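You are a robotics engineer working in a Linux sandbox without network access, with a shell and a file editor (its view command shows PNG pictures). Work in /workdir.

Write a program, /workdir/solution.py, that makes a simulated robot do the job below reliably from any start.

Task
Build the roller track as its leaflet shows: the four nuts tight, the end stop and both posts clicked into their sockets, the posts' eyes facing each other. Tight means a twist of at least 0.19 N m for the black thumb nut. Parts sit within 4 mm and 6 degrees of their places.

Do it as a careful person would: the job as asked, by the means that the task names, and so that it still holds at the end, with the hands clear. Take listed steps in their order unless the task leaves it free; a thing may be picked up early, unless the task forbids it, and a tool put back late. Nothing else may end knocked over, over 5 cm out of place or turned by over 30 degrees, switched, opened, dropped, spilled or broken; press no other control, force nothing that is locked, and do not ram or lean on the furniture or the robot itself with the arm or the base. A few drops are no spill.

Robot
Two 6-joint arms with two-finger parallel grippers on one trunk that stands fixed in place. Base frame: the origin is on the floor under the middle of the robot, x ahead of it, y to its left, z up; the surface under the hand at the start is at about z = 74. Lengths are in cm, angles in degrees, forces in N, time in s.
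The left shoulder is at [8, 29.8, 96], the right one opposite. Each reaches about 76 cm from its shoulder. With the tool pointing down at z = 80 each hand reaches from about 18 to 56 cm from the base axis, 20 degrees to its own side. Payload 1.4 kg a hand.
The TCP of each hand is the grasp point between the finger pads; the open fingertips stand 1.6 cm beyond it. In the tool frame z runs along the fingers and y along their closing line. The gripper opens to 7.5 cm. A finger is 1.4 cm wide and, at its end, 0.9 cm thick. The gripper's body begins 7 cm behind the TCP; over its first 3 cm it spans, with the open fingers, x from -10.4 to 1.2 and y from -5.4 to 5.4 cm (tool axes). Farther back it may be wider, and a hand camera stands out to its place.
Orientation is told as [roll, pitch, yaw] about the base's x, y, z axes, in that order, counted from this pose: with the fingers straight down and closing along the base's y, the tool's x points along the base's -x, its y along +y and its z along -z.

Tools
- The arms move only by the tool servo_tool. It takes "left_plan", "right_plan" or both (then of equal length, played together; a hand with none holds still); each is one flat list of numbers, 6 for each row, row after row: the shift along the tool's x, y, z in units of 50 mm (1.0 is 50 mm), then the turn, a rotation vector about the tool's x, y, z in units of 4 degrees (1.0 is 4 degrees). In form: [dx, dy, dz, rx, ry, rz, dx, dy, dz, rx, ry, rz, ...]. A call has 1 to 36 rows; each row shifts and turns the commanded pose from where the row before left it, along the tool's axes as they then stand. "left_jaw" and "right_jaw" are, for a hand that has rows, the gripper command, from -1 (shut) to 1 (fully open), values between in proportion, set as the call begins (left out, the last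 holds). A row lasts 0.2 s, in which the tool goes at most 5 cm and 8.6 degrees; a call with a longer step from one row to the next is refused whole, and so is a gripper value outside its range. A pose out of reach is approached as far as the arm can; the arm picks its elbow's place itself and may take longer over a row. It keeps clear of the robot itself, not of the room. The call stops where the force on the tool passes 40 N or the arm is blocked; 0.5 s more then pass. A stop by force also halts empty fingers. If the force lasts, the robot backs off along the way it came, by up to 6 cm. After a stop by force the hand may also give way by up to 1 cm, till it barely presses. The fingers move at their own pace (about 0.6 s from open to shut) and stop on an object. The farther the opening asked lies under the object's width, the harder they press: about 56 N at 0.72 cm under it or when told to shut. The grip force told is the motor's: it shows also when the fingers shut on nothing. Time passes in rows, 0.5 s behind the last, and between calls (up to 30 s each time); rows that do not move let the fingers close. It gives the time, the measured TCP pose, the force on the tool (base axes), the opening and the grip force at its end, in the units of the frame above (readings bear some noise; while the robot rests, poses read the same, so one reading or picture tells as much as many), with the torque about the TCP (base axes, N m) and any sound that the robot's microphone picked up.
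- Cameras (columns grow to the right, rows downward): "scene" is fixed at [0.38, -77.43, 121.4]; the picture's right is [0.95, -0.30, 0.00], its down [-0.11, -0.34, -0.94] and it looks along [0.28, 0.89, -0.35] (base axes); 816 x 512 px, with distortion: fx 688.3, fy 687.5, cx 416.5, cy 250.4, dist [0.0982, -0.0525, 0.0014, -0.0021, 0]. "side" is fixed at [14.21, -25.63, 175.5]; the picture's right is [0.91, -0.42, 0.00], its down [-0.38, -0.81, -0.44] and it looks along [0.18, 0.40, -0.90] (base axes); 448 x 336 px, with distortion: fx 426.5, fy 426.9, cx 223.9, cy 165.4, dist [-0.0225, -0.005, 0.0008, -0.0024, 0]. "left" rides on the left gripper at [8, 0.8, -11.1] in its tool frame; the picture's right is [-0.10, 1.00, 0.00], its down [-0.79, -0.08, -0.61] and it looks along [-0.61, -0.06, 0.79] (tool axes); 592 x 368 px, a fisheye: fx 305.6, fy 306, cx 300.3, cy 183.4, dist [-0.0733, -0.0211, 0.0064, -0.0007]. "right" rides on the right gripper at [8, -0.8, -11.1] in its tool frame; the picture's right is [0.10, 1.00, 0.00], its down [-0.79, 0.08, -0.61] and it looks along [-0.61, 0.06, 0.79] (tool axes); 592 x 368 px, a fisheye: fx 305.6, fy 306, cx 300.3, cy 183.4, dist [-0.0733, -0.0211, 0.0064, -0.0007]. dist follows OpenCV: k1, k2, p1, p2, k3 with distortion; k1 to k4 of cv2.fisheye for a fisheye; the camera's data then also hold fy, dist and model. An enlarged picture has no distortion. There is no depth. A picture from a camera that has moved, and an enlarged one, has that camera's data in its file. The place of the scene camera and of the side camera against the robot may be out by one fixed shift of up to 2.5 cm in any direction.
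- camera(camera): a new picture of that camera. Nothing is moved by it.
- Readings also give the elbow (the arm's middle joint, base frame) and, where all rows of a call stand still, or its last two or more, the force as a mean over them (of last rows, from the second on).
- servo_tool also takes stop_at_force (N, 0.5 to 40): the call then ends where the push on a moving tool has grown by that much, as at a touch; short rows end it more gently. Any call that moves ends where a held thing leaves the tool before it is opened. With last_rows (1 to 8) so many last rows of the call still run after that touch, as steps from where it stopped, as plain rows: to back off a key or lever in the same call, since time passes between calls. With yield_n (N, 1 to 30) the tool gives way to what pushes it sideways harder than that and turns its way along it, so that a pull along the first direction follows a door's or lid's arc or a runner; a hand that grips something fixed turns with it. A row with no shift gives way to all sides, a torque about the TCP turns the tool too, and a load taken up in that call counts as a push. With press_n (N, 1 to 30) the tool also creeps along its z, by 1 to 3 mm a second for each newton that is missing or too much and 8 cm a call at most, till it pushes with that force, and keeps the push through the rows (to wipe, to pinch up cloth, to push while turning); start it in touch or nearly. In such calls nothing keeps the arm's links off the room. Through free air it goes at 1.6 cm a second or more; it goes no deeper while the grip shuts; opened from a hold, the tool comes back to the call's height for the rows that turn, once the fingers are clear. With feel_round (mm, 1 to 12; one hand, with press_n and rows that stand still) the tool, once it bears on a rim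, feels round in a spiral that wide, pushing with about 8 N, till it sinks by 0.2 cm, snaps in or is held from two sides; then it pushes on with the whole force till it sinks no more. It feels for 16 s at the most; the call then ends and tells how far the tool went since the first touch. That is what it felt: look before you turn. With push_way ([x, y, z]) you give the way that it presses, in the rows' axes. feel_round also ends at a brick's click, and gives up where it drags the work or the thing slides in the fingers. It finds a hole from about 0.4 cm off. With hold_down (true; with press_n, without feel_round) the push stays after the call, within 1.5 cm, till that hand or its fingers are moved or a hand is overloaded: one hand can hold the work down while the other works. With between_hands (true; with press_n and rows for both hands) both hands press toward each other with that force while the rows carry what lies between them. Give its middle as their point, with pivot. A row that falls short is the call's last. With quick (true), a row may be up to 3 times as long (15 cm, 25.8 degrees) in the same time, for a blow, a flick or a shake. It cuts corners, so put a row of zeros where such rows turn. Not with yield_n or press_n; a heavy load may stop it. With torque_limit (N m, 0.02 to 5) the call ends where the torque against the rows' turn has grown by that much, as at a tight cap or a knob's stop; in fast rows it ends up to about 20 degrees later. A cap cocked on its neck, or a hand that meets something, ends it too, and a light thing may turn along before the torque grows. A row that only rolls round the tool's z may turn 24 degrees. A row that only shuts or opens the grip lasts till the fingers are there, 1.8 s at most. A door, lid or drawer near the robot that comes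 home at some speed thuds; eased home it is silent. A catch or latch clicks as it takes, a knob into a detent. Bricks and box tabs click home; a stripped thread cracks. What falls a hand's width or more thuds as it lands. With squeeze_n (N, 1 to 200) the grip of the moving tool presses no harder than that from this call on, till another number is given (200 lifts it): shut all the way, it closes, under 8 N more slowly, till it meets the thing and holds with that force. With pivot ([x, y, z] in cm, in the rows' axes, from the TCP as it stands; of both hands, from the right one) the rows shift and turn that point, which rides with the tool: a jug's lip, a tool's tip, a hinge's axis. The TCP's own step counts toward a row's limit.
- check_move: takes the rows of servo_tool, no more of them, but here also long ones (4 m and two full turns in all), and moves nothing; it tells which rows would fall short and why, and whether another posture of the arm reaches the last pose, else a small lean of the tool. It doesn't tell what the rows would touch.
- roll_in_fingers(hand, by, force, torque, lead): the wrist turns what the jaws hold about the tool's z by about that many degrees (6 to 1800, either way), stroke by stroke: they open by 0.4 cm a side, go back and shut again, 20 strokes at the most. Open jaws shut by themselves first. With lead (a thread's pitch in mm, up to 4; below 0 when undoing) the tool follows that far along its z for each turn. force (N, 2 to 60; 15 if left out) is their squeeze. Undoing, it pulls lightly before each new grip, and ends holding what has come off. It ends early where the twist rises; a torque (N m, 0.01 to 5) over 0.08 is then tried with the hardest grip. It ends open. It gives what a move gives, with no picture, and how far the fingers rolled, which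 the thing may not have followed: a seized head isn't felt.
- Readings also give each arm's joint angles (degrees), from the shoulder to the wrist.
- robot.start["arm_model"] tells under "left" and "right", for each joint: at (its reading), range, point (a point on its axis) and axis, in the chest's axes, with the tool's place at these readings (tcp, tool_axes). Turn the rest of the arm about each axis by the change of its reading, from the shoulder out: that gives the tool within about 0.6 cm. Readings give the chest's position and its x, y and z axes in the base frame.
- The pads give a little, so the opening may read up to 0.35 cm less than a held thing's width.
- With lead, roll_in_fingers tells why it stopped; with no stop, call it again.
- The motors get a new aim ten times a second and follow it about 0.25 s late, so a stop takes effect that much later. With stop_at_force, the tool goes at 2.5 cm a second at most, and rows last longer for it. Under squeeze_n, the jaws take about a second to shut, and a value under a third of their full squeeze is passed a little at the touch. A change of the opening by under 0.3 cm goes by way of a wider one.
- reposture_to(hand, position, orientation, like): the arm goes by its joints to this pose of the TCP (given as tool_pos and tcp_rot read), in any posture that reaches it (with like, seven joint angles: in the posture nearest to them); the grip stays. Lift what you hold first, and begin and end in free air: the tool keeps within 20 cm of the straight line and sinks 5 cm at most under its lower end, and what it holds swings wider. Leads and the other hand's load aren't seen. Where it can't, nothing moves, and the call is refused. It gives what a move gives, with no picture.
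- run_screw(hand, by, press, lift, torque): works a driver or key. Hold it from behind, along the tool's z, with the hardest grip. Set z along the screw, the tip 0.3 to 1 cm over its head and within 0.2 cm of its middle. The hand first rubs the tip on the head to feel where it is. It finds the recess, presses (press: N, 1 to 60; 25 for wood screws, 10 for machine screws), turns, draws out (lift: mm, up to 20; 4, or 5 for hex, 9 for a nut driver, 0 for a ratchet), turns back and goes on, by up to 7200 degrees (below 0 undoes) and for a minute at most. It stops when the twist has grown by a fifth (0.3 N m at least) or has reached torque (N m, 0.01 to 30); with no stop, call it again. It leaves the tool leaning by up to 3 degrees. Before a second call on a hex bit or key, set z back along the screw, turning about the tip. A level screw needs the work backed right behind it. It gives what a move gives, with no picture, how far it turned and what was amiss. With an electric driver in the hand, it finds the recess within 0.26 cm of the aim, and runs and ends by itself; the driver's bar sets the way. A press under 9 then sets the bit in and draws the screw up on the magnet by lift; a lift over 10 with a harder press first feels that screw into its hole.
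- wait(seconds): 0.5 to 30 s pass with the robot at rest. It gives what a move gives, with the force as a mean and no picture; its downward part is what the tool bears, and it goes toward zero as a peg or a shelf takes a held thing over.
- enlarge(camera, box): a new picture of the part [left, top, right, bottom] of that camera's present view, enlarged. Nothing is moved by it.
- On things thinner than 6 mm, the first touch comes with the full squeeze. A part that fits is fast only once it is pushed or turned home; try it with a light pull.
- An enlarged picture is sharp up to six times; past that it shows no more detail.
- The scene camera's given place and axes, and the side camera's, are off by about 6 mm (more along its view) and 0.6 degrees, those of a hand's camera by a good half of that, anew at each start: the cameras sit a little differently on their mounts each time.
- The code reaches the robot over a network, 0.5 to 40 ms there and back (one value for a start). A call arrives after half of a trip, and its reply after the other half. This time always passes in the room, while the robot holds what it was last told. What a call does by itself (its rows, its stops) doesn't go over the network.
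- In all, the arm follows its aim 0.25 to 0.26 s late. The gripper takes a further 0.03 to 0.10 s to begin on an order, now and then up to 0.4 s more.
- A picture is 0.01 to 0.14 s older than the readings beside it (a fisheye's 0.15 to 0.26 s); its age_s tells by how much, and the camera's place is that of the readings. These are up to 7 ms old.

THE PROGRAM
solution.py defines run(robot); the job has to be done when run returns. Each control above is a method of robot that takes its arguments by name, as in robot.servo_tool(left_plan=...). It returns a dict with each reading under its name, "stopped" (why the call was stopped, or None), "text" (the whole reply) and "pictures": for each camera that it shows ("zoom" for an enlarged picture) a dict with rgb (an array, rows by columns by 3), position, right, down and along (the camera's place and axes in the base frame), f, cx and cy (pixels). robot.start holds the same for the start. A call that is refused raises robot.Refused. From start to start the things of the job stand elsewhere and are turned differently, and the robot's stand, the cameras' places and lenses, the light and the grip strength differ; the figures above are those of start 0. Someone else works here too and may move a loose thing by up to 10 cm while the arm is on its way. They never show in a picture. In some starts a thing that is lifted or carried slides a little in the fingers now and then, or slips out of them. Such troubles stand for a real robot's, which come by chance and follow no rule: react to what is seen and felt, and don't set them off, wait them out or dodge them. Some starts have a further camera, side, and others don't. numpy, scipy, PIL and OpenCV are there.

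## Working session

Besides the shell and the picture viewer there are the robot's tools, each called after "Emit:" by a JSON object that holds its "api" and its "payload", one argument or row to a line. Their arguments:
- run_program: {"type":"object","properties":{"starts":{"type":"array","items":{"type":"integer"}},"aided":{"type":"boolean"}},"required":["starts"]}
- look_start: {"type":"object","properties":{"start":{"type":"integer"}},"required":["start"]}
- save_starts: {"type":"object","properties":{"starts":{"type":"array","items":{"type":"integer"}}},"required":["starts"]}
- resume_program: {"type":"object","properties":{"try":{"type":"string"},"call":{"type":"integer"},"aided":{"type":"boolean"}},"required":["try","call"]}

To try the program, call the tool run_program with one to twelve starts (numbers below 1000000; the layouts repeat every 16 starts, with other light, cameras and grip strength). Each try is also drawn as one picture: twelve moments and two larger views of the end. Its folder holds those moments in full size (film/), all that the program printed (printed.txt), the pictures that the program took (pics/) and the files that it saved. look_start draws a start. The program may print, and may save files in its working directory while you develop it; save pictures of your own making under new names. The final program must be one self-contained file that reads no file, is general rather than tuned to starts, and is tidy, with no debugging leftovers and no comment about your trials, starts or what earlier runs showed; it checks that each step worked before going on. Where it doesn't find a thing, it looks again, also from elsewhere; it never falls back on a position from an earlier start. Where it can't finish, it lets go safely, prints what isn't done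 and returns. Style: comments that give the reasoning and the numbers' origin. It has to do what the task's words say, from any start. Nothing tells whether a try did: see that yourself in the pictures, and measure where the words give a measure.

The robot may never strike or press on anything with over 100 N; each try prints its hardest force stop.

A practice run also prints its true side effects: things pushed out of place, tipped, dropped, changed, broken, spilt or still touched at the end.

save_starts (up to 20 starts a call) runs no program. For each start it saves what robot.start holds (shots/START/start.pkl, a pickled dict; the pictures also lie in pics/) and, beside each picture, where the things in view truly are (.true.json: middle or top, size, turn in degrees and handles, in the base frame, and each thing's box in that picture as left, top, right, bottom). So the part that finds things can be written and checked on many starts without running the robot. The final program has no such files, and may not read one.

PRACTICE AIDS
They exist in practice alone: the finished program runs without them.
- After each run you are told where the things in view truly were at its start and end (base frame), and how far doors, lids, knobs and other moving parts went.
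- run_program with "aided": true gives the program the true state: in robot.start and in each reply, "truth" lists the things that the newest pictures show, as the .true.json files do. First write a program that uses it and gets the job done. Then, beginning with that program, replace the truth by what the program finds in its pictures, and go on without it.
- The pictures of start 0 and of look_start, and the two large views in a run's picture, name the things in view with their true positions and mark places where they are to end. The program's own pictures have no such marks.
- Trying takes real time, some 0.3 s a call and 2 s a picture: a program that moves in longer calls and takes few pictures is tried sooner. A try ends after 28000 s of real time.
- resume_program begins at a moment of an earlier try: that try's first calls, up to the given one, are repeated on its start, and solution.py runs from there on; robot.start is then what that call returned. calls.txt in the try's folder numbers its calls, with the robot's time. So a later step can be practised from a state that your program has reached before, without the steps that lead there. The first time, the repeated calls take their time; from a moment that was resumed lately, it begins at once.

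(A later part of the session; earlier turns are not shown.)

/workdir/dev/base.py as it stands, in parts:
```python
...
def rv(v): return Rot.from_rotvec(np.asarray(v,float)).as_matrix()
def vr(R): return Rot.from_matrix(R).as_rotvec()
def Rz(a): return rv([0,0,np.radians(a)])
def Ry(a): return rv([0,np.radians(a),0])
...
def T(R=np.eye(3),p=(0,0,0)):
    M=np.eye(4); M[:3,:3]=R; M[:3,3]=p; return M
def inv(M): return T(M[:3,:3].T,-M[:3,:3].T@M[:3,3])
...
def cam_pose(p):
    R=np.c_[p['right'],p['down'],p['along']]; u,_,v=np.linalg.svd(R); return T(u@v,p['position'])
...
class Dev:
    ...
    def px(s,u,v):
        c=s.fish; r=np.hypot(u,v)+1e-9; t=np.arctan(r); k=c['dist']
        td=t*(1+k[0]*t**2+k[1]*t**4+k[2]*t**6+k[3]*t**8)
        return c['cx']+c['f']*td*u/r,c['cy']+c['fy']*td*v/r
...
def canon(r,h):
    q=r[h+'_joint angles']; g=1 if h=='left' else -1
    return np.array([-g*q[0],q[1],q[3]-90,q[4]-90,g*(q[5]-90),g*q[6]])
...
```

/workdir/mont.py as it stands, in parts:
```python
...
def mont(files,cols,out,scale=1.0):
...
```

View /workdir/tmp/m.png

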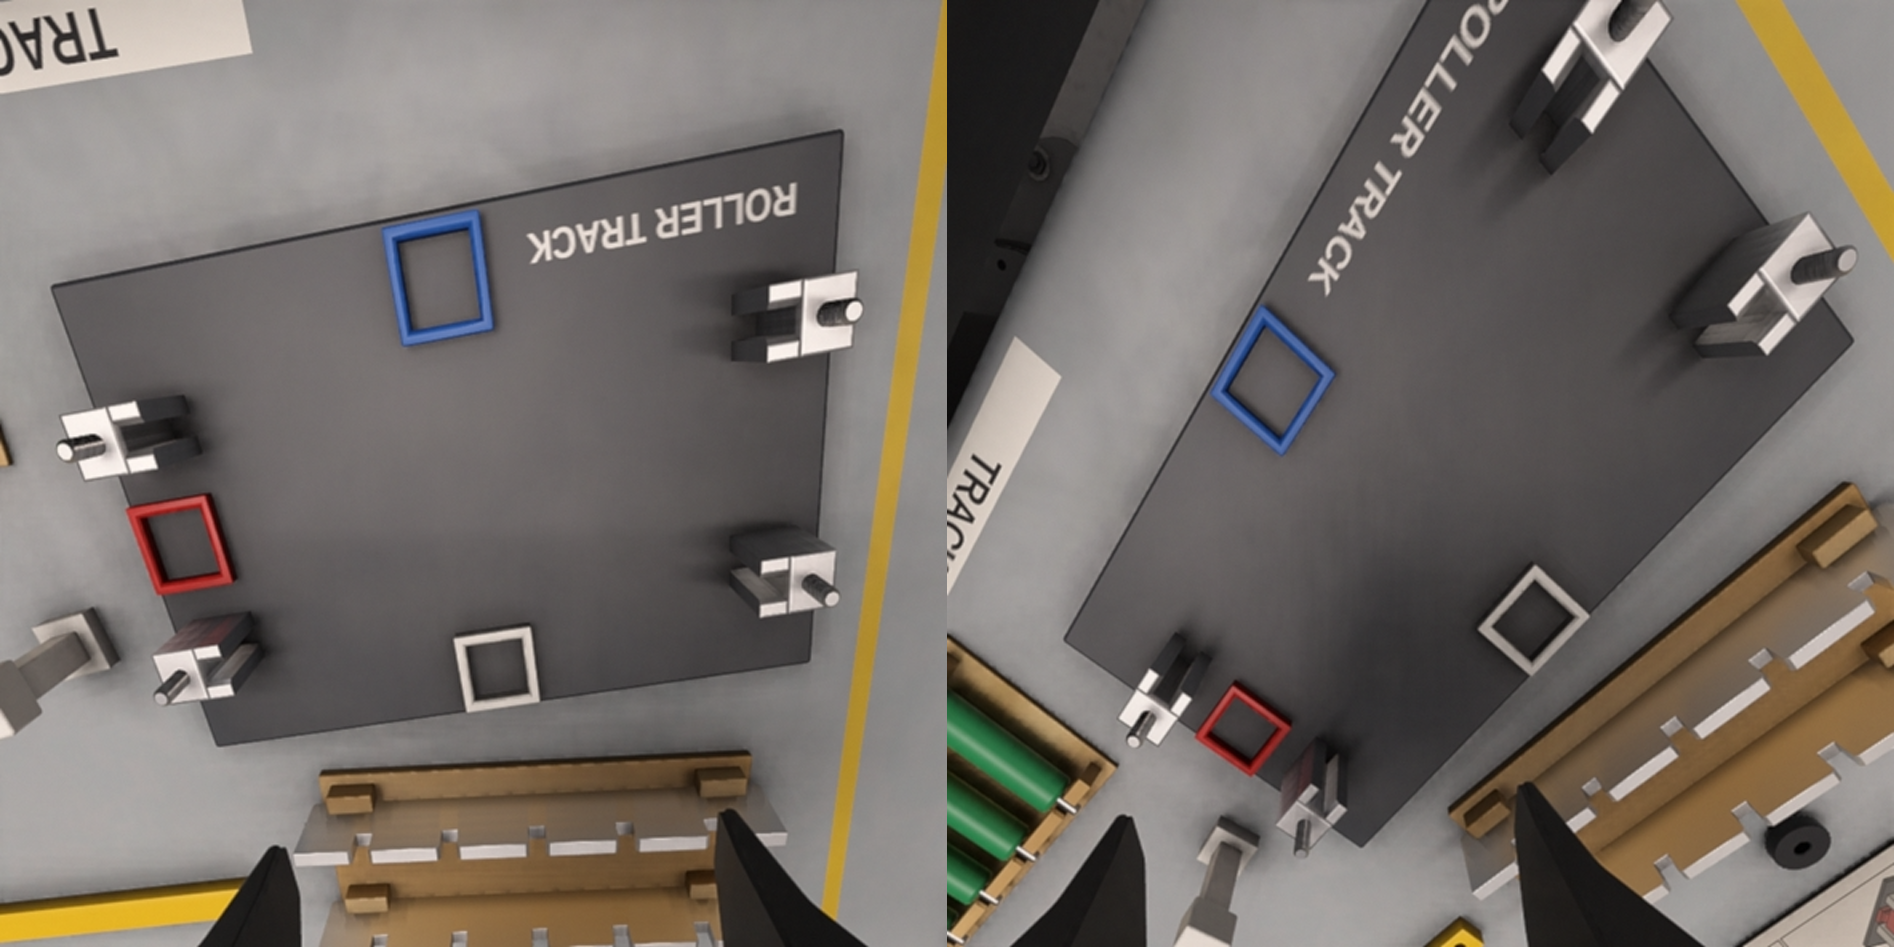

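```bash
cd /workdir/dev; python3 - <<'EOF'
from base import *
L=pickle.load(open('/workdir/runs/004_start8/log.pkl','rb'))
p=L[0]['pic']; K=np.array([[p['f'],0,p['cx']],[0,p['f'],p['cy']],[0,0,1]])
t=0.8
obj=np.array([[12.5,-8,t],[-12.5,-8,t],[-12.5,8,t],[12.5,8,t]]); img=np.array([[52,286],[843,130],[809,661],[217,746]])/1.6
ok,r,tt=cv2.solvePnP(obj,img,K,None); M=T(rv(r.ravel()),tt.ravel()); C=inv(M)
print(cv2.projectPoints(obj,r,tt,K,None)[0].reshape(-1,2)-img)
B=T(Rz(-88),(29.9,24.7,74)); print(np.round(B@C,3)); print(np.round(cam_pose(p),3)); print(np.degrees(vr((B@C)[:3,:3]@cam_pose(p)[:3,:3].T)))
def at(px,z):
    d=C[:3,:3]@np.linalg.solve(K,np.r_[np.array(px)/1.6,1]); return np.round(C[:3,3]+d*(z-C[2,3])/d[2],2)
for n,P,z in [('stud',[(65,451),(854,311),(831,599),(161,697)],7.8),('pil',[(857,272),(853,349),(769,285),(768,362),(805,279),(802,356),(61,415),(85,480),(835,550),(758,558)],5.0),('pilfoot',[(732,293),(732,360),(185,396),(202,461)],t),('blue',[(383,229),(479,211),(491,329),(404,346)],1.5),('white',[(454,634),(531,625),(539,703),(466,712)],1.5),('red',[(127,509),(207,494),(233,581),(160,594)],1.5)]:
    print(n,[at(q,z)[:2].tolist() for q in P])
EOF
```

```text
[[-1.37146304e-01 -3.04565493e-01]
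 [-2.52538315e-01 -4.61029060e-02]
 [ 3.97168133e-04  3.34697127e-01]
 [ 5.48549638e-01  1.16733526e-01]]
[[ 1.13000e-01  8.21000e-01  5.60000e-01  2.57900e+01]
 [ 9.94000e-01 -9.10000e-02 -6.70000e-02  2.62150e+01]
 [-4.00000e-03  5.64000e-01 -8.26000e-01  1.08416e+02]
 [ 0.00000e+00  0.00000e+00  0.00000e+00  1.00000e+00]]
[[ 1.0400e-01  7.8300e-01  6.1400e-01  2.5080e+01]
 [ 9.9500e-01 -8.2000e-02 -6.4000e-02  2.5880e+01]
 [ 1.0000e-03  6.1700e-01 -7.8700e-01  1.0807e+02]
 [ 0.0000e+00  0.0000e+00  0.0000e+00  1.0000e+00]]
[ 0.16976013  3.7619518  -0.48863731]
stud [[10.85, -3.62], [-10.83, -3.61], [-10.79, 3.62], [10.83, 3.56]]
pil [[-11.79, -4.45], [-11.85, -2.65], [-9.36, -4.52], [-9.4, -2.69], [-10.36, -4.51], [-10.38, -2.69], [11.86, -4.5], [11.89, -2.72], [-11.76, 2.87], [-9.26, 2.74]]
pilfoot [[-9.28, -4.56], [-9.3, -2.73], [9.31, -4.46], [9.42, -2.49]]
blue [[1.5, -7.72], [-1.49, -7.7], [-1.41, -4.75], [1.48, -4.73]]
white [[1.5, 4.63], [-1.52, 4.73], [-1.46, 7.87], [1.57, 7.81]]
red [[12.4, -1.46], [9.37, -1.5], [9.41, 1.47], [12.32, 1.52]]
```

```bash
cd /workdir/dev; cat > vis.py <<'EOF'
from base import *
from scipy.spatial import ConvexHull
import itertools
def unit(v): return v/(np.linalg.norm(v,axis=-1,keepdims=True)+1e-12)
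def apply(M,P): return np.asarray(P,float)@M[:3,:3].T+M[:3,3]
def box(x,y,z): return np.array(list(itertools.product(x,y,z)),float)
def ring(r,n=24):
    a=np.arange(n)*2*np.pi/n; return np.c_[np.cos(a),np.sin(a)]*r*2/(1+np.cos(np.pi/n))
def drum(levels,at=(0,0,0),axis=2,n=24):
    P=np.vstack([np.c_[ring(r,n),np.full(n,z)] for r,z in levels]); return np.roll(P,axis-2,axis=1)+at
class Solid:
    def __init__(s,pieces,circles=(),floor=None):
        s.pieces=pieces; planes=[]; E=[]
        for V in pieces:
            H=ConvexHull(V); eq=H.equations
            planes.append(eq[np.unique(np.round(eq,4),axis=0,return_index=True)[1]])
            for i,tri in enumerate(H.simplices):
                for k,j in enumerate(H.neighbors[i]):
                    if j>i and eq[i,:3]@eq[j,:3]<0.9999:
                        a,b=V[np.delete(tri,k)]; E.append([a,b,eq[i,:3],eq[j,:3]])
        s.planes=np.vstack(planes); s.first=np.cumsum([0]+[len(p) for p in planes[:-1]])
        E=np.array(E); keep=[]
        t=np.linspace(0.0125,0.9875,40)
        for a,b,n1,n2 in E:
            if floor is not None and max(a[2],b[2])<floor+1e-3: continue
            P=a+t[:,None]*(b-a)
            ok=~s.inside(P+0.01*(n1-unit(n2-n1*(n1@n2))))&~s.inside(P+0.01*(n2-unit(n1-n2*(n1@n2))))
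            for i,j in np.flatnonzero(np.diff(np.r_[0,ok,0])).reshape(-1,2):
                keep.append([a+(b-a)*i/40,a+(b-a)*j/40,n1,n2])
        for P,n in circles:
            keep+=[[a,b,n,unit(P.mean(0)-(a+b)/2)*0+n*(1+1e-3)] for a,b in zip(P,np.roll(P,1,0))]
        s.edges=np.array(keep,float); c=np.sum(s.edges[:,2]*s.edges[:,3],1)
        s.sharp=(c<0.85)|(c>1)
        s.points=np.vstack(pieces)
    def inside(s,P,margin=0):
        return (np.maximum.reduceat(P@s.planes[:,:3].T+s.planes[:,3],s.first,axis=1)<margin).any(1)
    def hides(s,P,eye,margin=0):
        a=(P@s.planes[:,:3].T+s.planes[:,3]-margin).astype(np.float32); b=(s.planes[:,:3]@eye+s.planes[:,3]-margin).astype(np.float32)
        t=a/(a-b+1e-9)
        enter=np.where(a>0,np.where(b>0,2,t),0); leave=np.where((a<=0)&(b>0),t,1)
        return (np.maximum.reduceat(enter,s.first,axis=1)<np.minimum.reduceat(leave,s.first,axis=1)).any(1)
class View:
    def __init__(s,pic,pose=None):
        s.rgb=pic['rgb']; s.f=pic['f']; s.c=np.array([pic['cx'],pic['cy']])-PIX; s.told=cam_pose(pic)
        s.size=np.array(s.rgb.shape[1::-1]); lab=cv2.cvtColor(s.rgb.astype(np.float32)/255,cv2.COLOR_RGB2Lab)
        s.lab=cv2.GaussianBlur(lab,(0,0),0.6)
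    def project(s,P): return P[...,:2]/np.maximum(P[...,2:],1e-3)*s.f+s.c
    def rays(s,px): px=np.asarray(px,float); return np.concatenate([(px-s.c)/s.f,np.ones(px.shape[:-1]+(1,))],-1)
PIX=0.5
def outline(view,solid,M,blockers=(),gap=5.0):
    """Points on the edges of solid (pose M in the camera's frame) that the camera can see, with their directions."""
    eye=inv(M)[:3,3]; E=solid.edges
    f1=np.sum((eye-E[:,0])*E[:,2],1)>0; f2=np.sum((eye-E[:,0])*E[:,3],1)>0
    idx=np.flatnonzero(np.where(solid.sharp,f1|f2,f1^f2)); E=E[idx]
    A,B=apply(M,E[:,0]),apply(M,E[:,1]); ok=np.maximum(A[:,2],B[:,2])>2
    A[:,2]=np.maximum(A[:,2],2); B[:,2]=np.maximum(B[:,2],2)
    length=np.minimum(np.linalg.norm(view.project(A)-view.project(B),axis=1),3000)*ok
    ends=np.cumsum(length)/gap; n=np.diff(np.r_[0,np.round(ends)]).astype(int)
    e=np.repeat(np.arange(len(E)),n); t=(np.arange(len(e))-np.repeat(np.cumsum(n)-n,n)+0.5)/n[e]
    P=E[e,0]+t[:,None]*(E[e,1]-E[e,0]); Q=apply(M,P); px=view.project(Q)
    ok=(Q[:,2]>2)&(px>3).all(1)&(px<view.size-4).all(1); P,e=P[ok],e[ok]
    if len(P):
        ok=~solid.hides(P+0.02*(E[e,2]+E[e,3]),eye); P,e=P[ok],e[ok]
    for other,N,margin in blockers:
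        if len(P):
            W=inv(N); ok=~other.hides(apply(W@M,P),W[:3,3],margin); P,e=P[ok],e[ok]
    return P,unit(E[e,1]-E[e,0]),idx[e]
class Match:
    """Picture edges near the outline of one solid."""
    def __init__(s,view,solid,M,reach,blockers=(),gap=5.0):
        s.view=view; s.P,D,s.edge=outline(view,solid,M,blockers,gap); s.n=len(s.P)
        if not s.n: return
        Q=apply(M,s.P); s.px=view.project(Q); along=unit(view.project(Q+0.01*D@M[:3,:3].T)-s.px); s.normal=along[:,::-1]*[1,-1]
        r=int(np.ceil(reach))+2; o=np.arange(-r,r+1); prof=0
        for k in(-1.7,0,1.7):
            g=((s.px+k*along)[:,None]+o[:,None]*s.normal[:,None]).astype(np.float32)
            prof=prof+cv2.remap(view.lab,g,None,cv2.INTER_LINEAR,borderMode=cv2.BORDER_REPLICATE)
        g=np.linalg.norm(prof[:,2:]-prof[:,:-2],axis=2)/6
        a,b,c=g[:,:-2],g[:,1:-1],g[:,2:]; peak=np.where((b>a)&(b>=c),b,0)
        k=np.argsort(-peak,axis=1)[:,:4]; pick=lambda v:np.take_along_axis(v,k,1)
        s.offset=o[2:-2][k]+np.clip(pick((a-c)/np.minimum(2*(a-2*b+c),-1e-6)),-.5,.5)
        g=pick(peak); s.strength=g**2/(g**2+G0**2)*np.sqrt(g/(g[:,:1]+1e-6))
    def weigh(s,M,sigma):
        Q=apply(M,s.P); moved=np.sum((s.view.project(Q)-s.px)*s.normal,1)
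        d=s.offset-moved[:,None]; w=s.strength*np.exp(-0.5*(d/sigma)**2)
        return Q,d,w
    def normal_eq(s,M,sigma):
        Q,d,w=s.weigh(M,sigma); tot=w.sum(1); r=(w*d).sum(1)/(tot+1e-9); w=tot/(tot+0.15)
        g=np.c_[s.normal,-np.sum(s.normal*Q[:,:2],1)/Q[:,2]]*(s.view.f/Q[:,2:]); g=g@M[:3,:3]
        J=np.c_[g,np.cross(s.P,g)]; w=w/(max(sigma,1.0)**2*4)
        return J.T@(J*w[:,None]),J.T@(w*r)
    def score(s,M,sigma=1.0):
        return float(s.weigh(M,sigma)[2].max(1).mean()) if s.n else 0.0
G0=1.0
def step(x): return T(rv(x[3:6]),x[:3])
def twist(M): return np.r_[M[:3,3],vr(M[:3,:3])]
def fit(terms,prior,reaches=(10,4,2.5),gap=5.0):
    """terms: (view, solid, pose(x), blockers(x)). prior: sigmas of x about 0."""
    n=len(prior); x=np.zeros(n); W=np.diag(1/np.asarray(prior,float)**2)
    for reach in reaches:
        ms=[Match(v,s,pose(x),reach,blockers(x),gap) for v,s,pose,blockers in terms]
        Js=[]
        for _,_,pose,_ in terms:
            Mi=inv(pose(x)); Js.append(np.array([twist(Mi@pose(x+1e-4*e)) for e in np.eye(n)]).T/1e-4)
        for sigma in np.geomspace(reach/2,max(reach/5,0.8),6):
            H=W.copy(); g=-W@x
            for m,J,t in zip(ms,Js,terms):
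                if m.n:
                    h,b=m.normal_eq(t[2](x),sigma); H+=J.T@h@J; g+=J.T@b
            x=x+np.linalg.solve(H,g)*1.3
    return x,np.linalg.inv(H),[(m.score(t[2](x)),m.n) for m,t in zip(ms,terms)]
def draw(view,items,scale=2,img=None):
    im=cv2.resize(view.rgb[:,:,::-1],None,fx=scale,fy=scale,interpolation=cv2.INTER_CUBIC) if img is None else img
    for it in items:
        solid,M=it[:2]; m=Match(view,solid,M,3,it[2] if len(it)>2 else (),gap=5)
        if not m.n: continue
        w=m.weigh(M,1.0)[2].max(1)
        for p,k in zip(m.px,w): cv2.circle(im,tuple(np.round(((p+.5)*scale-.5)*8).astype(int)),8,(0,255,0) if k>0.3 else (255,0,255),-1,cv2.LINE_AA,3)
    return im
EOF
cat > models0.py <<'EOF'
from vis import *
BED=dict(t=0.8,px0=10.05,px1=11.65,cx0=9.1,py=3.6,pw=0.9,sw=0.35,pz=5.4,ch=0.15,chz=0.3,sx=10.8,sr=0.3,sz=7.8,so=1.5,si=1.12,sh=1.5,sc=0.1,scz=0.2,sy=6.3,rx=10.9,L=12.5,W=8)
def make_bed(d):
    g=type('o',(),d)
    P=[box((-g.L,g.L),(-g.W,g.W),(0,g.t))]
    for sx in(1,-1):
        for sy in(1,-1):
            y=sy*g.py
            P.append(box((sx*g.px0,sx*g.px1),(y-g.pw,y+g.pw),(g.t,g.pz)))
            for k in(1,-1):
                P.append(np.vstack([box((sx*g.cx0,sx*g.px0),(y+k*g.sw,y+k*g.pw),(g.t,g.pz-g.chz)),box((sx*g.cx0,sx*g.px0),(y+k*(g.sw+g.ch),y+k*g.pw),(g.pz,))]))
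            P.append(drum([(g.sr,g.pz),(g.sr,g.sz-.08),(g.sr-.08,g.sz)],(sx*g.sx,y,0),n=16))
    for c in((0,g.sy),(0,-g.sy),(g.rx,0)):
        wall=np.vstack([box((r,),(-r,r),(z,)) for r,z in((g.so,g.t),(g.so,g.sh),(g.si+g.sc,g.sh),(g.si,g.sh-g.scz),(g.si,g.t))])
        P+=[apply(T(Rz(a),(*c,0)),wall) for a in(0,90,180,270)]
    return Solid(P,floor=0)
EOF
cat > t1.py <<'EOF'
from models0 import *
import sys; sys.path.insert(0,'..'); from mont import mont
t=time.time(); bed=make_bed(BED); print(time.time()-t,len(bed.edges),len(bed.planes))
L=pickle.load(open('/workdir/runs/004_start8/log.pkl','rb'))+pickle.load(open('/workdir/runs/005_start8/log.pkl','rb'))
B=T(Rz(-88),(29.9,24.7,74)); ims=[]
for i,e in enumerate(L):
    if e['tag'] not in('bed','rev'): continue
    v=View(e['pic']); C=v.told.copy(); R=Rz(canon(e['r'],'left')[0]); C=T(R@Ry(3.3)@R.T@C[:3,:3],C[:3,3]+[0.4,0.2,0.2])
    M0=inv(C)@B; t=time.time()
    x,S,sc=fit([(v,bed,lambda x:M0@step(x),lambda x:())],[2,2,2,.1,.1,.1],(24,12,5,2.5)); M=M0@step(x); Ct=B@inv(M); e['C']=Ct; e['score']=sc[0][0]
    print(i,np.round(sc[0],2),np.round(Ct[:3,3]-v.told[:3,3],2),np.round(np.degrees(vr(Ct[:3,:3]@v.told[:3,:3].T)),2),np.round(canon(e['r'],'left')),round(time.time()-t,2))
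    ims.append(draw(v,[(bed,M)],1.5))
mont([ims[0],ims[5],ims[26],ims[28]],2,'/workdir/tmp/m.png')
pickle.dump(L,open('/workdir/tmp/L.pkl','wb'))
EOF
OMP_NUM_THREADS=1 python3 t1.py
```

```text
0.2620260715484619 428 306
0 [7.20e-01 9.23e+02] [0.7  0.47 0.19] [-0.03  3.74 -0.53] [ -9.  10.   6. -16.   0.   8.] 0.12
1 [7.2e-01 9.5e+02] [0.7  0.39 0.22] [ 0.04  3.88 -0.57] [ -9.  11.  16. -27.   0.   8.] 0.1
2 [7.20e-01 9.64e+02] [0.78 0.22 0.25] [-0.03  3.59 -0.6 ] [ -8.  27.  -3. -15.  -1.   8.] 0.13
3 [6.90e-01 9.79e+02] [ 0.63 -0.03  0.1 ] [-1.07  3.63 -0.78] [  6.   1.  23. -23.  -0.  38.] 0.12
4 [7.00e-01 8.44e+02] [ 0.55  0.03 -0.35] [-0.91  3.44 -0.49] [  5.  -6.  30. -23.  -0.  84.] 0.09
5 [6.90e-01 8.88e+02] [ 0.74 -0.25 -0.18] [-1.39  2.95 -0.64] [ 17.  -0.  36. -32.  -9.  74.] 0.09
6 [7.20e-01 9.09e+02] [0.83 0.64 0.01] [ 1.2   3.83 -0.44] [-26.   7.  16. -24.  -0. -18.] 0.08
7 [7.10e-01 8.34e+02] [ 0.81  0.63 -0.39] [ 1.89  3.77 -0.41] [-31.   3.  21. -24.  -0. -58.] 0.07
8 [6.9e-01 8.6e+02] [ 1.05  0.59 -0.25] [ 2.23  3.4  -0.56] [-39.  13.  21. -27.   7. -51.] 0.07
9 [7.10e-01 9.13e+02] [0.64 0.39 0.13] [ 0.13  3.7  -0.78] [-10.   4.   6. -10.   0.   9.] 0.08
10 [7.10e-01 9.34e+02] [0.14 0.26 0.19] [ 0.03  2.56 -0.58] [ -8.  20. -11.  -4.  -0.   9.] 0.11
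11 [7.10e-01 9.23e+02] [0.71 0.27 0.21] [-0.02  3.55 -0.61] [ -8.  20. -12.  -4.  -0.   9.] 0.1
12 [5.9e-01 8.2e+02] [ 1.05  1.04 -0.27] [ 3.92  2.6  -0.53] [-59.   0.  41. -51.  16.  27.] 0.1
13 [4.20e-01 9.51e+02] [ 0.76  0.79 -0.38] [ 2.55  3.12 -0.56] [-35. -22.  58. -51.  11.  27.] 0.08
14 [2.90e-01 9.58e+02] [ 1.37 -0.93  0.11] [4.46 4.88 3.26] [-50. -22.  63. -58.  15.  31.] 0.1
15 [5.60e-01 9.44e+02] [0.78 0.83 0.23] [ 2.18  3.33 -0.83] [-43.   5.  28. -31.  20.  29.] 0.1
16 [5.30e-01 9.46e+02] [ 0.66  0.31 -0.13] [ 1.97  3.66 -0.43] [-25.  -5.  37. -41.  -9.  11.] 0.1
17 [5.70e-01 9.67e+02] [0.71 0.8  0.17] [ 1.86  3.69 -0.77] [-35.  -2.  33. -37.   6.  19.] 0.12
18 [5.70e-01 9.62e+02] [0.74 0.83 0.16] [ 1.88  3.83 -0.69] [-35.  -1.  33. -37.   6.  19.] 0.11
19 [5.70e-01 9.68e+02] [0.67 0.71 0.18] [ 1.92  3.78 -0.94] [-35.  -2.  33. -37.   6.  19.] 0.13
20 [5.7e-01 9.6e+02] [0.74 0.89 0.19] [ 1.82  3.79 -0.71] [-35.  -2.  33. -37.   6.  19.] 0.11
21 [5.80e-01 9.63e+02] [0.64 0.74 0.11] [ 1.91  3.67 -0.86] [-35.  -1.  33. -37.   6.  20.] 0.1
22 [5.8e-01 9.6e+02] [0.64 0.72 0.2 ] [ 1.94  3.72 -0.89] [-35.  -2.  33. -36.   6.  20.] 0.13
23 [5.70e-01 9.63e+02] [0.68 0.74 0.11] [ 1.91  3.71 -0.75] [-35.  -2.  33. -37.   6.  20.] 0.13
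24 [5.70e-01 9.67e+02] [0.73 0.82 0.16] [ 1.86  3.75 -0.88] [-35.  -1.  33. -37.   6.  19.] 0.13
25 [5.60e-01 9.61e+02] [0.71 0.81 0.14] [ 1.9   3.81 -0.56] [-35.  -2.  33. -37.   6.  20.] 0.12
26 [7.00e-01 9.28e+02] [0.74 0.19 0.1 ] [-1.14  3.81 -0.74] [  5.  14.  22. -36.   0.  -5.] 0.09
29 [6.800e-01 1.109e+03] [0.74 0.38 0.07] [ 1.08  3.72 -0.71] [-20.  32.  -5. -28.   0.  20.] 0.13
33 [6.70e-01 9.23e+02] [ 0.79  0.4  -0.53] [ 1.17  3.89 -0.74] [-19.   1.  37. -38.   0. -70.] 0.12
37 [6.10e-01 9.81e+02] [ 0.49  0.57 -0.34] [ 1.1   4.   -0.81] [-19.  -7.  41. -56.   8.  16.] 0.12
43 [5.70e-01 7.87e+02] [0.49 0.47 0.05] [-0.56  3.49 -0.59] [ -5.  38. -23. -16.   0.   6.] 0.09
47 [5.70e-01 9.98e+02] [ 0.6   0.11 -0.56] [-0.76  3.84 -0.67] [  0.  26.   1. -27.   0.  89.] 0.13
50 [  0.7 696. ] [ 0.89  0.62 -0.02] [ 1.63  3.79 -0.41] [-29.  36. -15. -21.   0. -10.] 0.08
54 [7.700e-01 1.125e+03] [ 0.77  0.72 -0.43] [ 2.55  3.89 -0.56] [-34.  19.  10. -39. -10. -45.] 0.12
58 [6.80e-01 9.49e+02] [ 0.95  0.6  -0.17] [ 3.17  2.8  -0.46] [-48.  22.   7. -29.  -0.   7.] 0.08
62 [7.40e-01 7.67e+02] [ 1.04  0.66 -0.18] [ 3.68  2.86 -0.35] [-53.  13.  19. -31.  -0. -36.] 0.07
```

View /workdir/tmp/m.png

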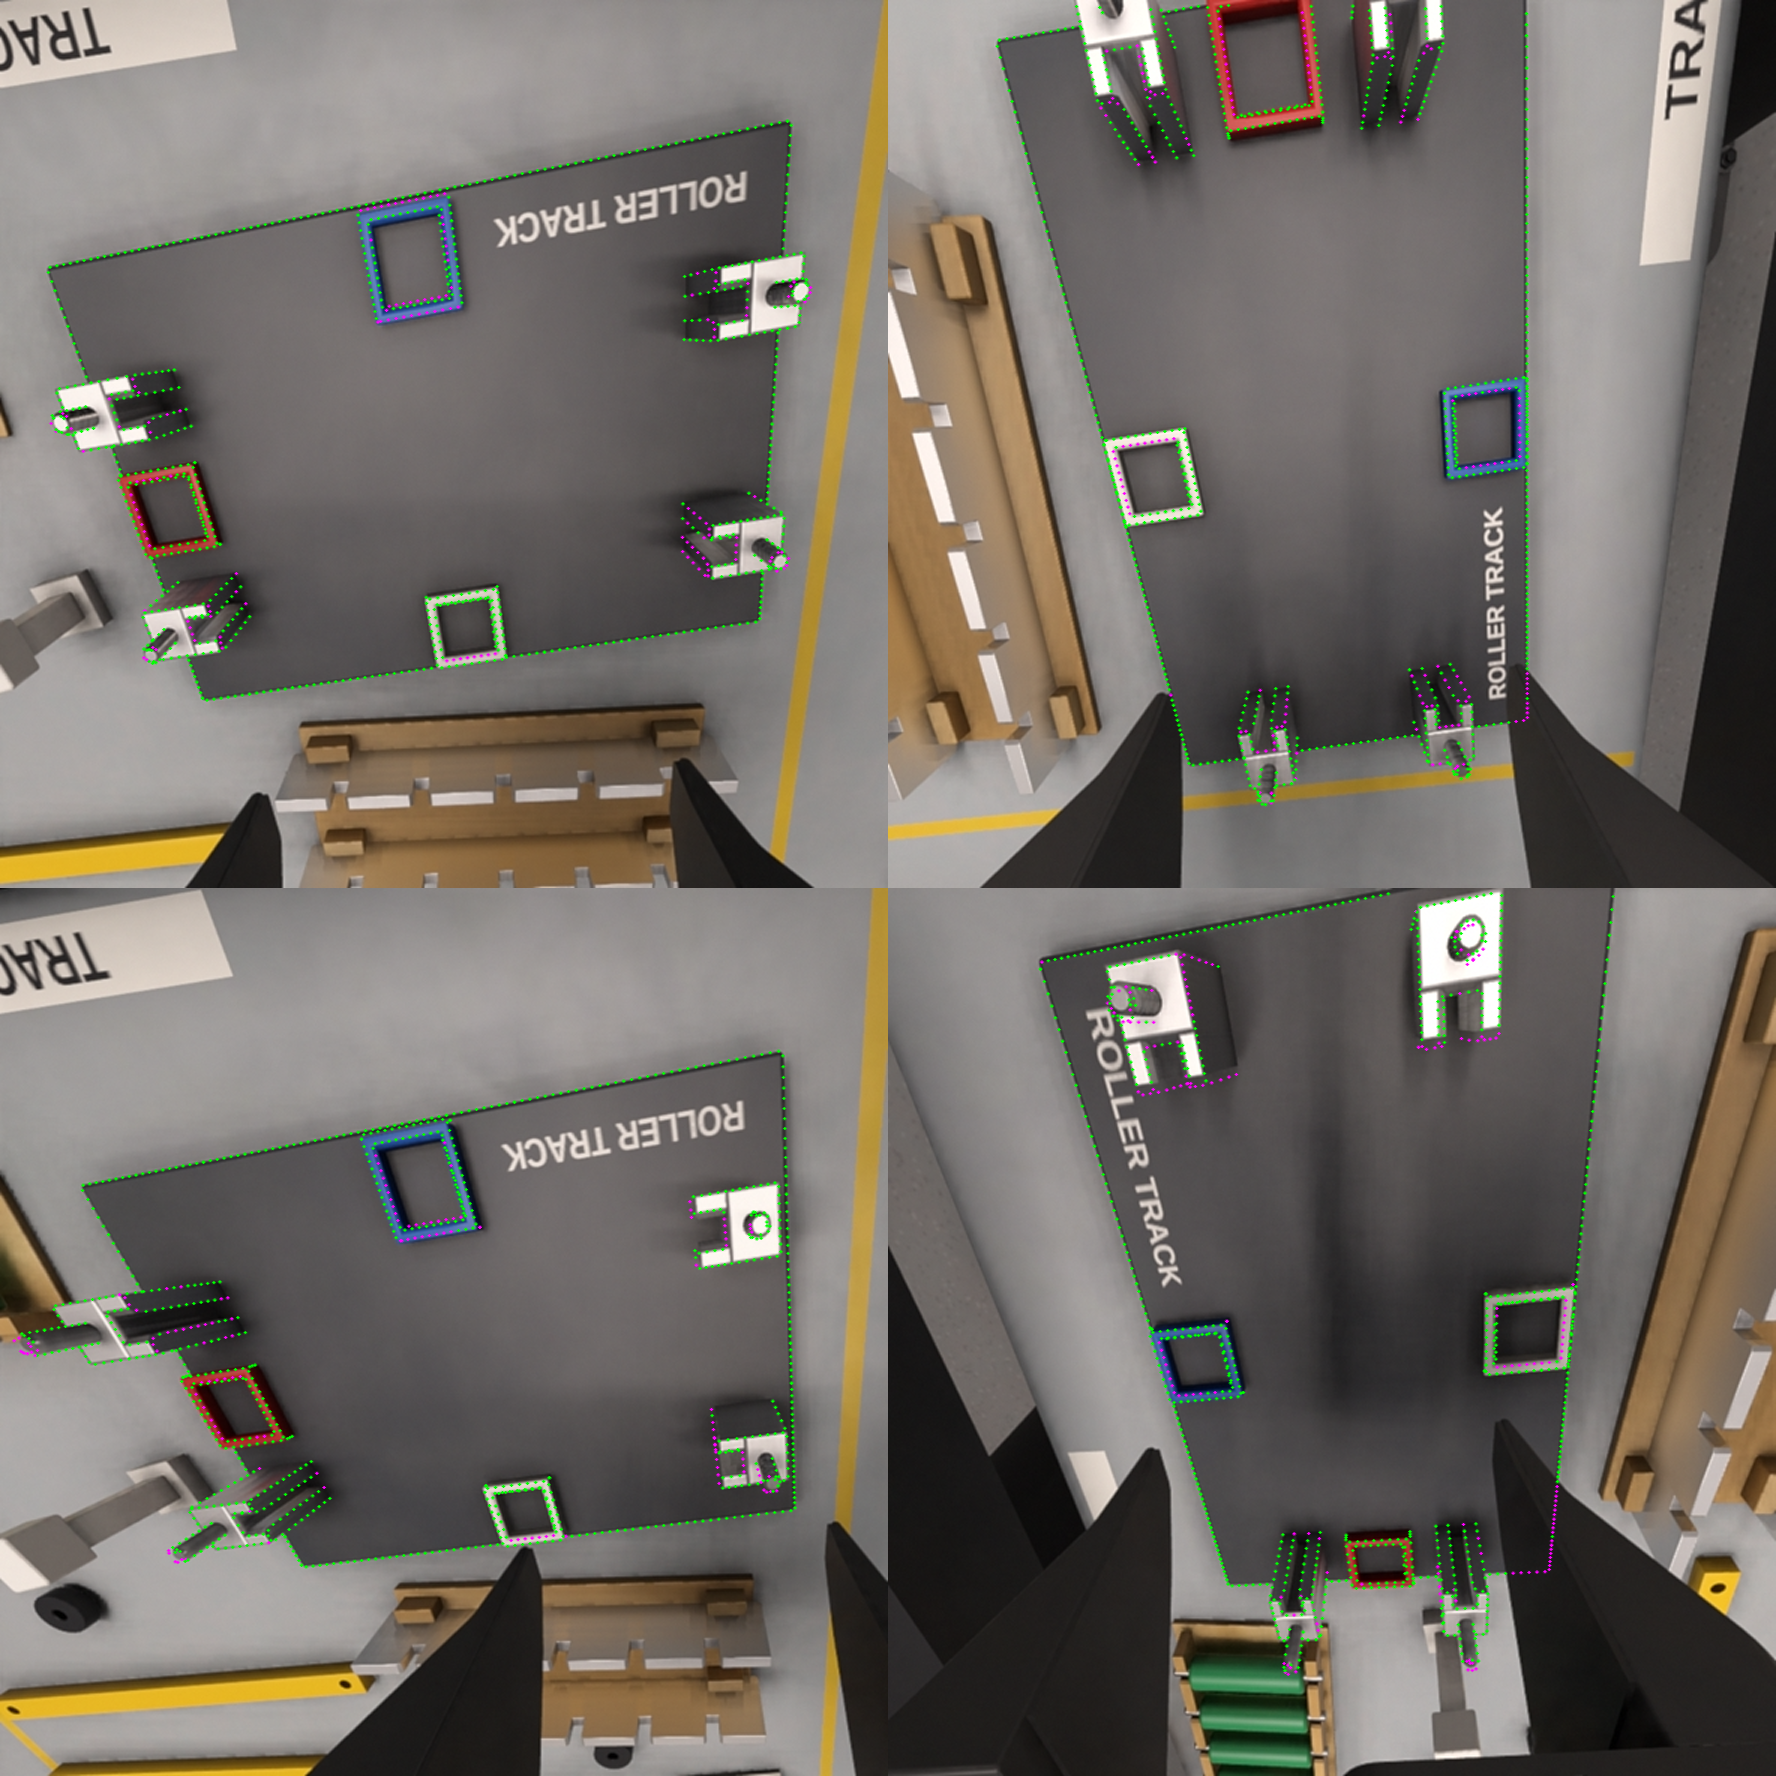

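```bash
cd /workdir/dev; cat >> models0.py <<'EOF'
PLATE=dict(L=9.9,T=0.3,H=4.6,nw=0.3,nd=0.9,ch=0.15,chz=0.2,pitch=3.6)
def make_plate(d):
    g=type('o',(),d); P=[box((-g.L,g.L),(-g.T,g.T),(0,g.H-g.nd))]
    for i in range(6):
        a=(i-3)*g.pitch; b=a+g.pitch
        lo=lambda c:(a+c if i else -g.L, b-c if i<5 else g.L)
        P.append(np.vstack([box(lo(g.nw),(-g.T,g.T),(g.H-g.nd,g.H-g.chz)),box(lo(g.nw+g.ch),(-g.T,g.T),(g.H,))]))
    return Solid(P)
RACK=dict(L=9.9,W=4.0,t=0.8,bx0=7.5,bx1=9.5,b0=0.4,b1=1.1,bz=1.6,py=2.6)
def make_rack(d):
    g=type('o',(),d); P=[box((-g.L,g.L),(-g.W,g.W),(0,g.t))]
    for sx,sy,k in itertools.product((1,-1),repeat=3): P.append(box((sx*g.bx0,sx*g.bx1),(sy*g.py+k*g.b0,sy*g.py+k*g.b1),(g.t,g.bz)))
    return Solid(P,floor=0)
def circle(r,at,n=16): return np.c_[ring(r,n),np.zeros(n)]+at
RAIL=dict(L=11.8,W=0.8,H=1.2,hx=10.8,hr=0.35)
def make_rail(d):
    g=type('o',(),d); return Solid([box((-g.L,g.L),(-g.W,g.W),(0,g.H))],[(circle(g.hr,(s*g.hx,0,g.H)),np.array([0,0,1.])) for s in(1,-1)])
ROLLER=dict(r=1.0,L=3.0,pr=0.25,pL=4.2,c=0.1)
def make_roller(d):
    g=type('o',(),d); return Solid([drum([(g.r-g.c,-g.L),(g.r,g.c-g.L),(g.r,g.L-g.c),(g.r-g.c,g.L)],axis=1),drum([(g.pr,-g.pL),(g.pr,-g.L)],axis=1,n=16),drum([(g.pr,g.pL),(g.pr,g.L)],axis=1,n=16)])
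NUT=dict(r=1.22,H=1.4,hr=0.33,z0=0.0)
def make_nut(d):
    g=type('o',(),d); return Solid([drum([(g.r,g.z0),(g.r,g.H)])],[(circle(g.hr,(0,0,g.H)),np.array([0,0,1.]))])
POST=dict(f=1.1,fz=1.0,s=0.55,hz=6.4,hx=0.85,hy=0.85,H=8.4,er=0.65,ez=7.4,ex=1.2)
def make_post(d):
    g=type('o',(),d); return Solid([box((-g.f,g.f),(-g.f,g.f),(0,g.fz)),box((-g.s,g.s),(-g.s,g.s),(g.fz,g.hz)),box((-g.hx,g.hx),(-g.hy,g.hy),(g.hz,g.H)),drum([(g.er,-g.hy),(g.er,-g.ex)],(0,0,g.ez),axis=1)],floor=0)
STOP=dict(f=1.1,fz=1.0,x=0.5,y=2.3,z0=1.0,H=7.0)
def make_stop(d):
    g=type('o',(),d); return Solid([box((-g.f,g.f),(-g.f,g.f),(0,g.fz)),box((-g.x,g.x),(-g.y,g.y),(g.fz,g.H))],floor=0)
EOF
cat > ba.py <<'EOF'
from models0 import *
import sys; sys.path.insert(0,'..'); from mont import mont
def edge_vertices(solid):
    out=[]; V=allpts(solid)
    for a,b,_,_ in solid.edges:
        d=unit(b-a); t=(V-a)@d; on=np.linalg.norm(V-a-t[:,None]*d,axis=1)<1e-5; L=np.linalg.norm(b-a)
        lo=np.flatnonzero(on&(t<1e-5)); hi=np.flatnonzero(on&(t>L-1e-5))
        out.append((lo[np.argmax(t[lo])],hi[np.argmin(t[hi])]))
    return np.array(out)
def allpts(s): return np.vstack([s.points]+[P for P,n in getattr(s,'circ',())])
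_init=Solid.__init__
def init(s,pieces,circles=(),floor=None):
    s.circ=circles
    if LIGHT: s.points=np.vstack(pieces); return
    _init(s,pieces,circles,floor)
Solid.__init__=init; LIGHT=False
def bundle(views,cams,things,dims,makers,free,sched,camsig=(0.5,0.02),obs=None,fixed=()):
    """views: list of (View, cam index); cams: list of 4x4; things: list of [kind, pose, mask(6)]"""
    global LIGHT
    names=[(k,n) for k in free for n in free[k]]; nc=len(cams); nt=len(things); N=6*nc+6*nt+len(names)
    for reachcm in sched:
        solids={k:makers[k](dims[k]) for k in set(t[0] for t in things)}; ev={k:edge_vertices(s) for k,s in solids.items()}
        LIGHT=True; dV={(k,n):(allpts(makers[k]({**dims[k],n:dims[k][n]+1e-4}))-allpts(solids[k]))/1e-4 for k,n in names}; LIGHT=False
        rows=[]
        for vi,(v,ci) in enumerate(views):
            Ms=[inv(cams[ci])@t[1] for t in things]
            for ti,t in enumerate(things):
                M=Ms[ti]; s=solids[t[0]]; z=max(M[2,3],8); reach=np.clip(reachcm*v.f/z,2.5,30)
                m=Match(v,s,M,reach,[(solids[u[0]],Ms[j],0) for j,u in enumerate(things) if j!=ti and np.linalg.norm(u[1][:3,3]-t[1][:3,3])<20]+[(a,b,0.3) for a,b in getattr(v,'block',())])
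                if m.n<15: continue
                Q=apply(M,m.P); g=np.c_[m.normal,-np.sum(m.normal*Q[:,:2],1)/Q[:,2]]*(v.f/Q[:,2:]); go=g@M[:3,:3]
                J=np.zeros((m.n,N),np.float32); J[:,6*ci:6*ci+6]=-np.c_[g,np.cross(Q,g)]; J[:,6*nc+6*ti:6*nc+6*ti+6]=np.c_[go,np.cross(m.P,go)]*t[2]
                V=allpts(s); i,j=ev[t[0]][m.edge].T; tt=(np.linalg.norm(m.P-V[i],axis=1)/np.linalg.norm(V[j]-V[i],axis=1))[:,None]
                for q,(k,n) in enumerate(names):
                    if k==t[0]: J[:,6*nc+6*nt+q]=np.sum(go*(dV[k,n][i]*(1-tt)+dV[k,n][j]*tt),1)
                u=np.flatnonzero(np.abs(J).sum(0)>0)
                rows.append((J[:,u],u,m.offset,m.strength,reach,max(1,0.025*v.f/z)))
        W=np.diag(1/np.r_[np.tile(np.repeat(camsig,3),nc),np.tile([1,1,1,.1,.1,.1],nt),np.full(len(names),0.2)]**2)
        for c in fixed: W[6*c:6*c+6,6*c:6*c+6]*=1e8
        x=np.zeros(N)
        for f in np.geomspace(0.5,0.25,6):
            H=W.copy(); b=-W@x
            for J,u,off,st,reach,floor in rows:
                sg=max(reach*f,0.8); d=off-(J@x[u])[:,None]; w=st*np.exp(-.5*(d/sg)**2); tot=w.sum(1); r=(w*d).sum(1)/(tot+1e-9); w=tot/(tot+.15)/max(sg,floor)**2
                H[np.ix_(u,u)]+=J.T@(J*w[:,None]); b[u]+=J.T@(w*r)
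            x+=1.3*np.linalg.solve(H,b)
        for c in range(nc): cams[c]=cams[c]@step(x[6*c:6*c+6])
        for i,t in enumerate(things): t[1]=t[1]@step(x[6*nc+6*i:6*nc+6*i+6])
        for q,(k,n) in enumerate(names): dims[k][n]+=x[6*nc+6*nt+q]
    for k in free: print(k,{n:round(float(v),3) for n,v in dims[k].items()})
    return {k:makers[k](dims[k]) for k in set(t[0] for t in things)}
EOF
cat > t2.py <<'EOF'
from ba import *
L=pickle.load(open('/workdir/tmp/L.pkl','rb'))
B=T(Rz(-88),(29.9,24.7,74)); views=[];cams=[];idx=[]
for i,e in enumerate(L[:66]):
    if i in range(10,26): continue
    if 'C' in e: cams.append(e['C'])
    views.append((View(e['pic']),len(cams)-1)); idx.append(i)
dims=dict(bed=dict(BED)); things=[['bed',B,np.zeros(6)]]
S=bundle(views,cams,things,dims,dict(bed=make_bed),dict(bed=[k for k in BED if k not in('L','sz','t')]),[.25,.2,.15,.1,.08,.06,.05,.05])
pickle.dump((views,cams,idx,dims),open('/workdir/tmp/ba1.pkl','wb'))
mont([draw(views[k][0],[(S['bed'],inv(cams[views[k][1]])@B)],1) for k in(11,12,14,16,18,19,20,22,23)],3,'/workdir/tmp/m.png')
EOF
time OMP_NUM_THREADS=1 python3 t2.py
```

```text
bed {'t': 0.8, 'px0': 10.147, 'px1': 11.592, 'cx0': 9.197, 'py': 3.597, 'pw': 0.889, 'sw': 0.338, 'pz': 5.521, 'ch': 0.17, 'chz': 0.328, 'sx': 10.775, 'sr': 0.287, 'sz': 7.8, 'so': 1.498, 'si': 1.135, 'sh': 1.68, 'sc': -0.005, 'scz': 0.031, 'sy': 6.2, 'rx': 10.801, 'L': 12.5, 'W': 8.001}
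real	0m10.105s
user	0m8.559s
sys	0m1.569s
```

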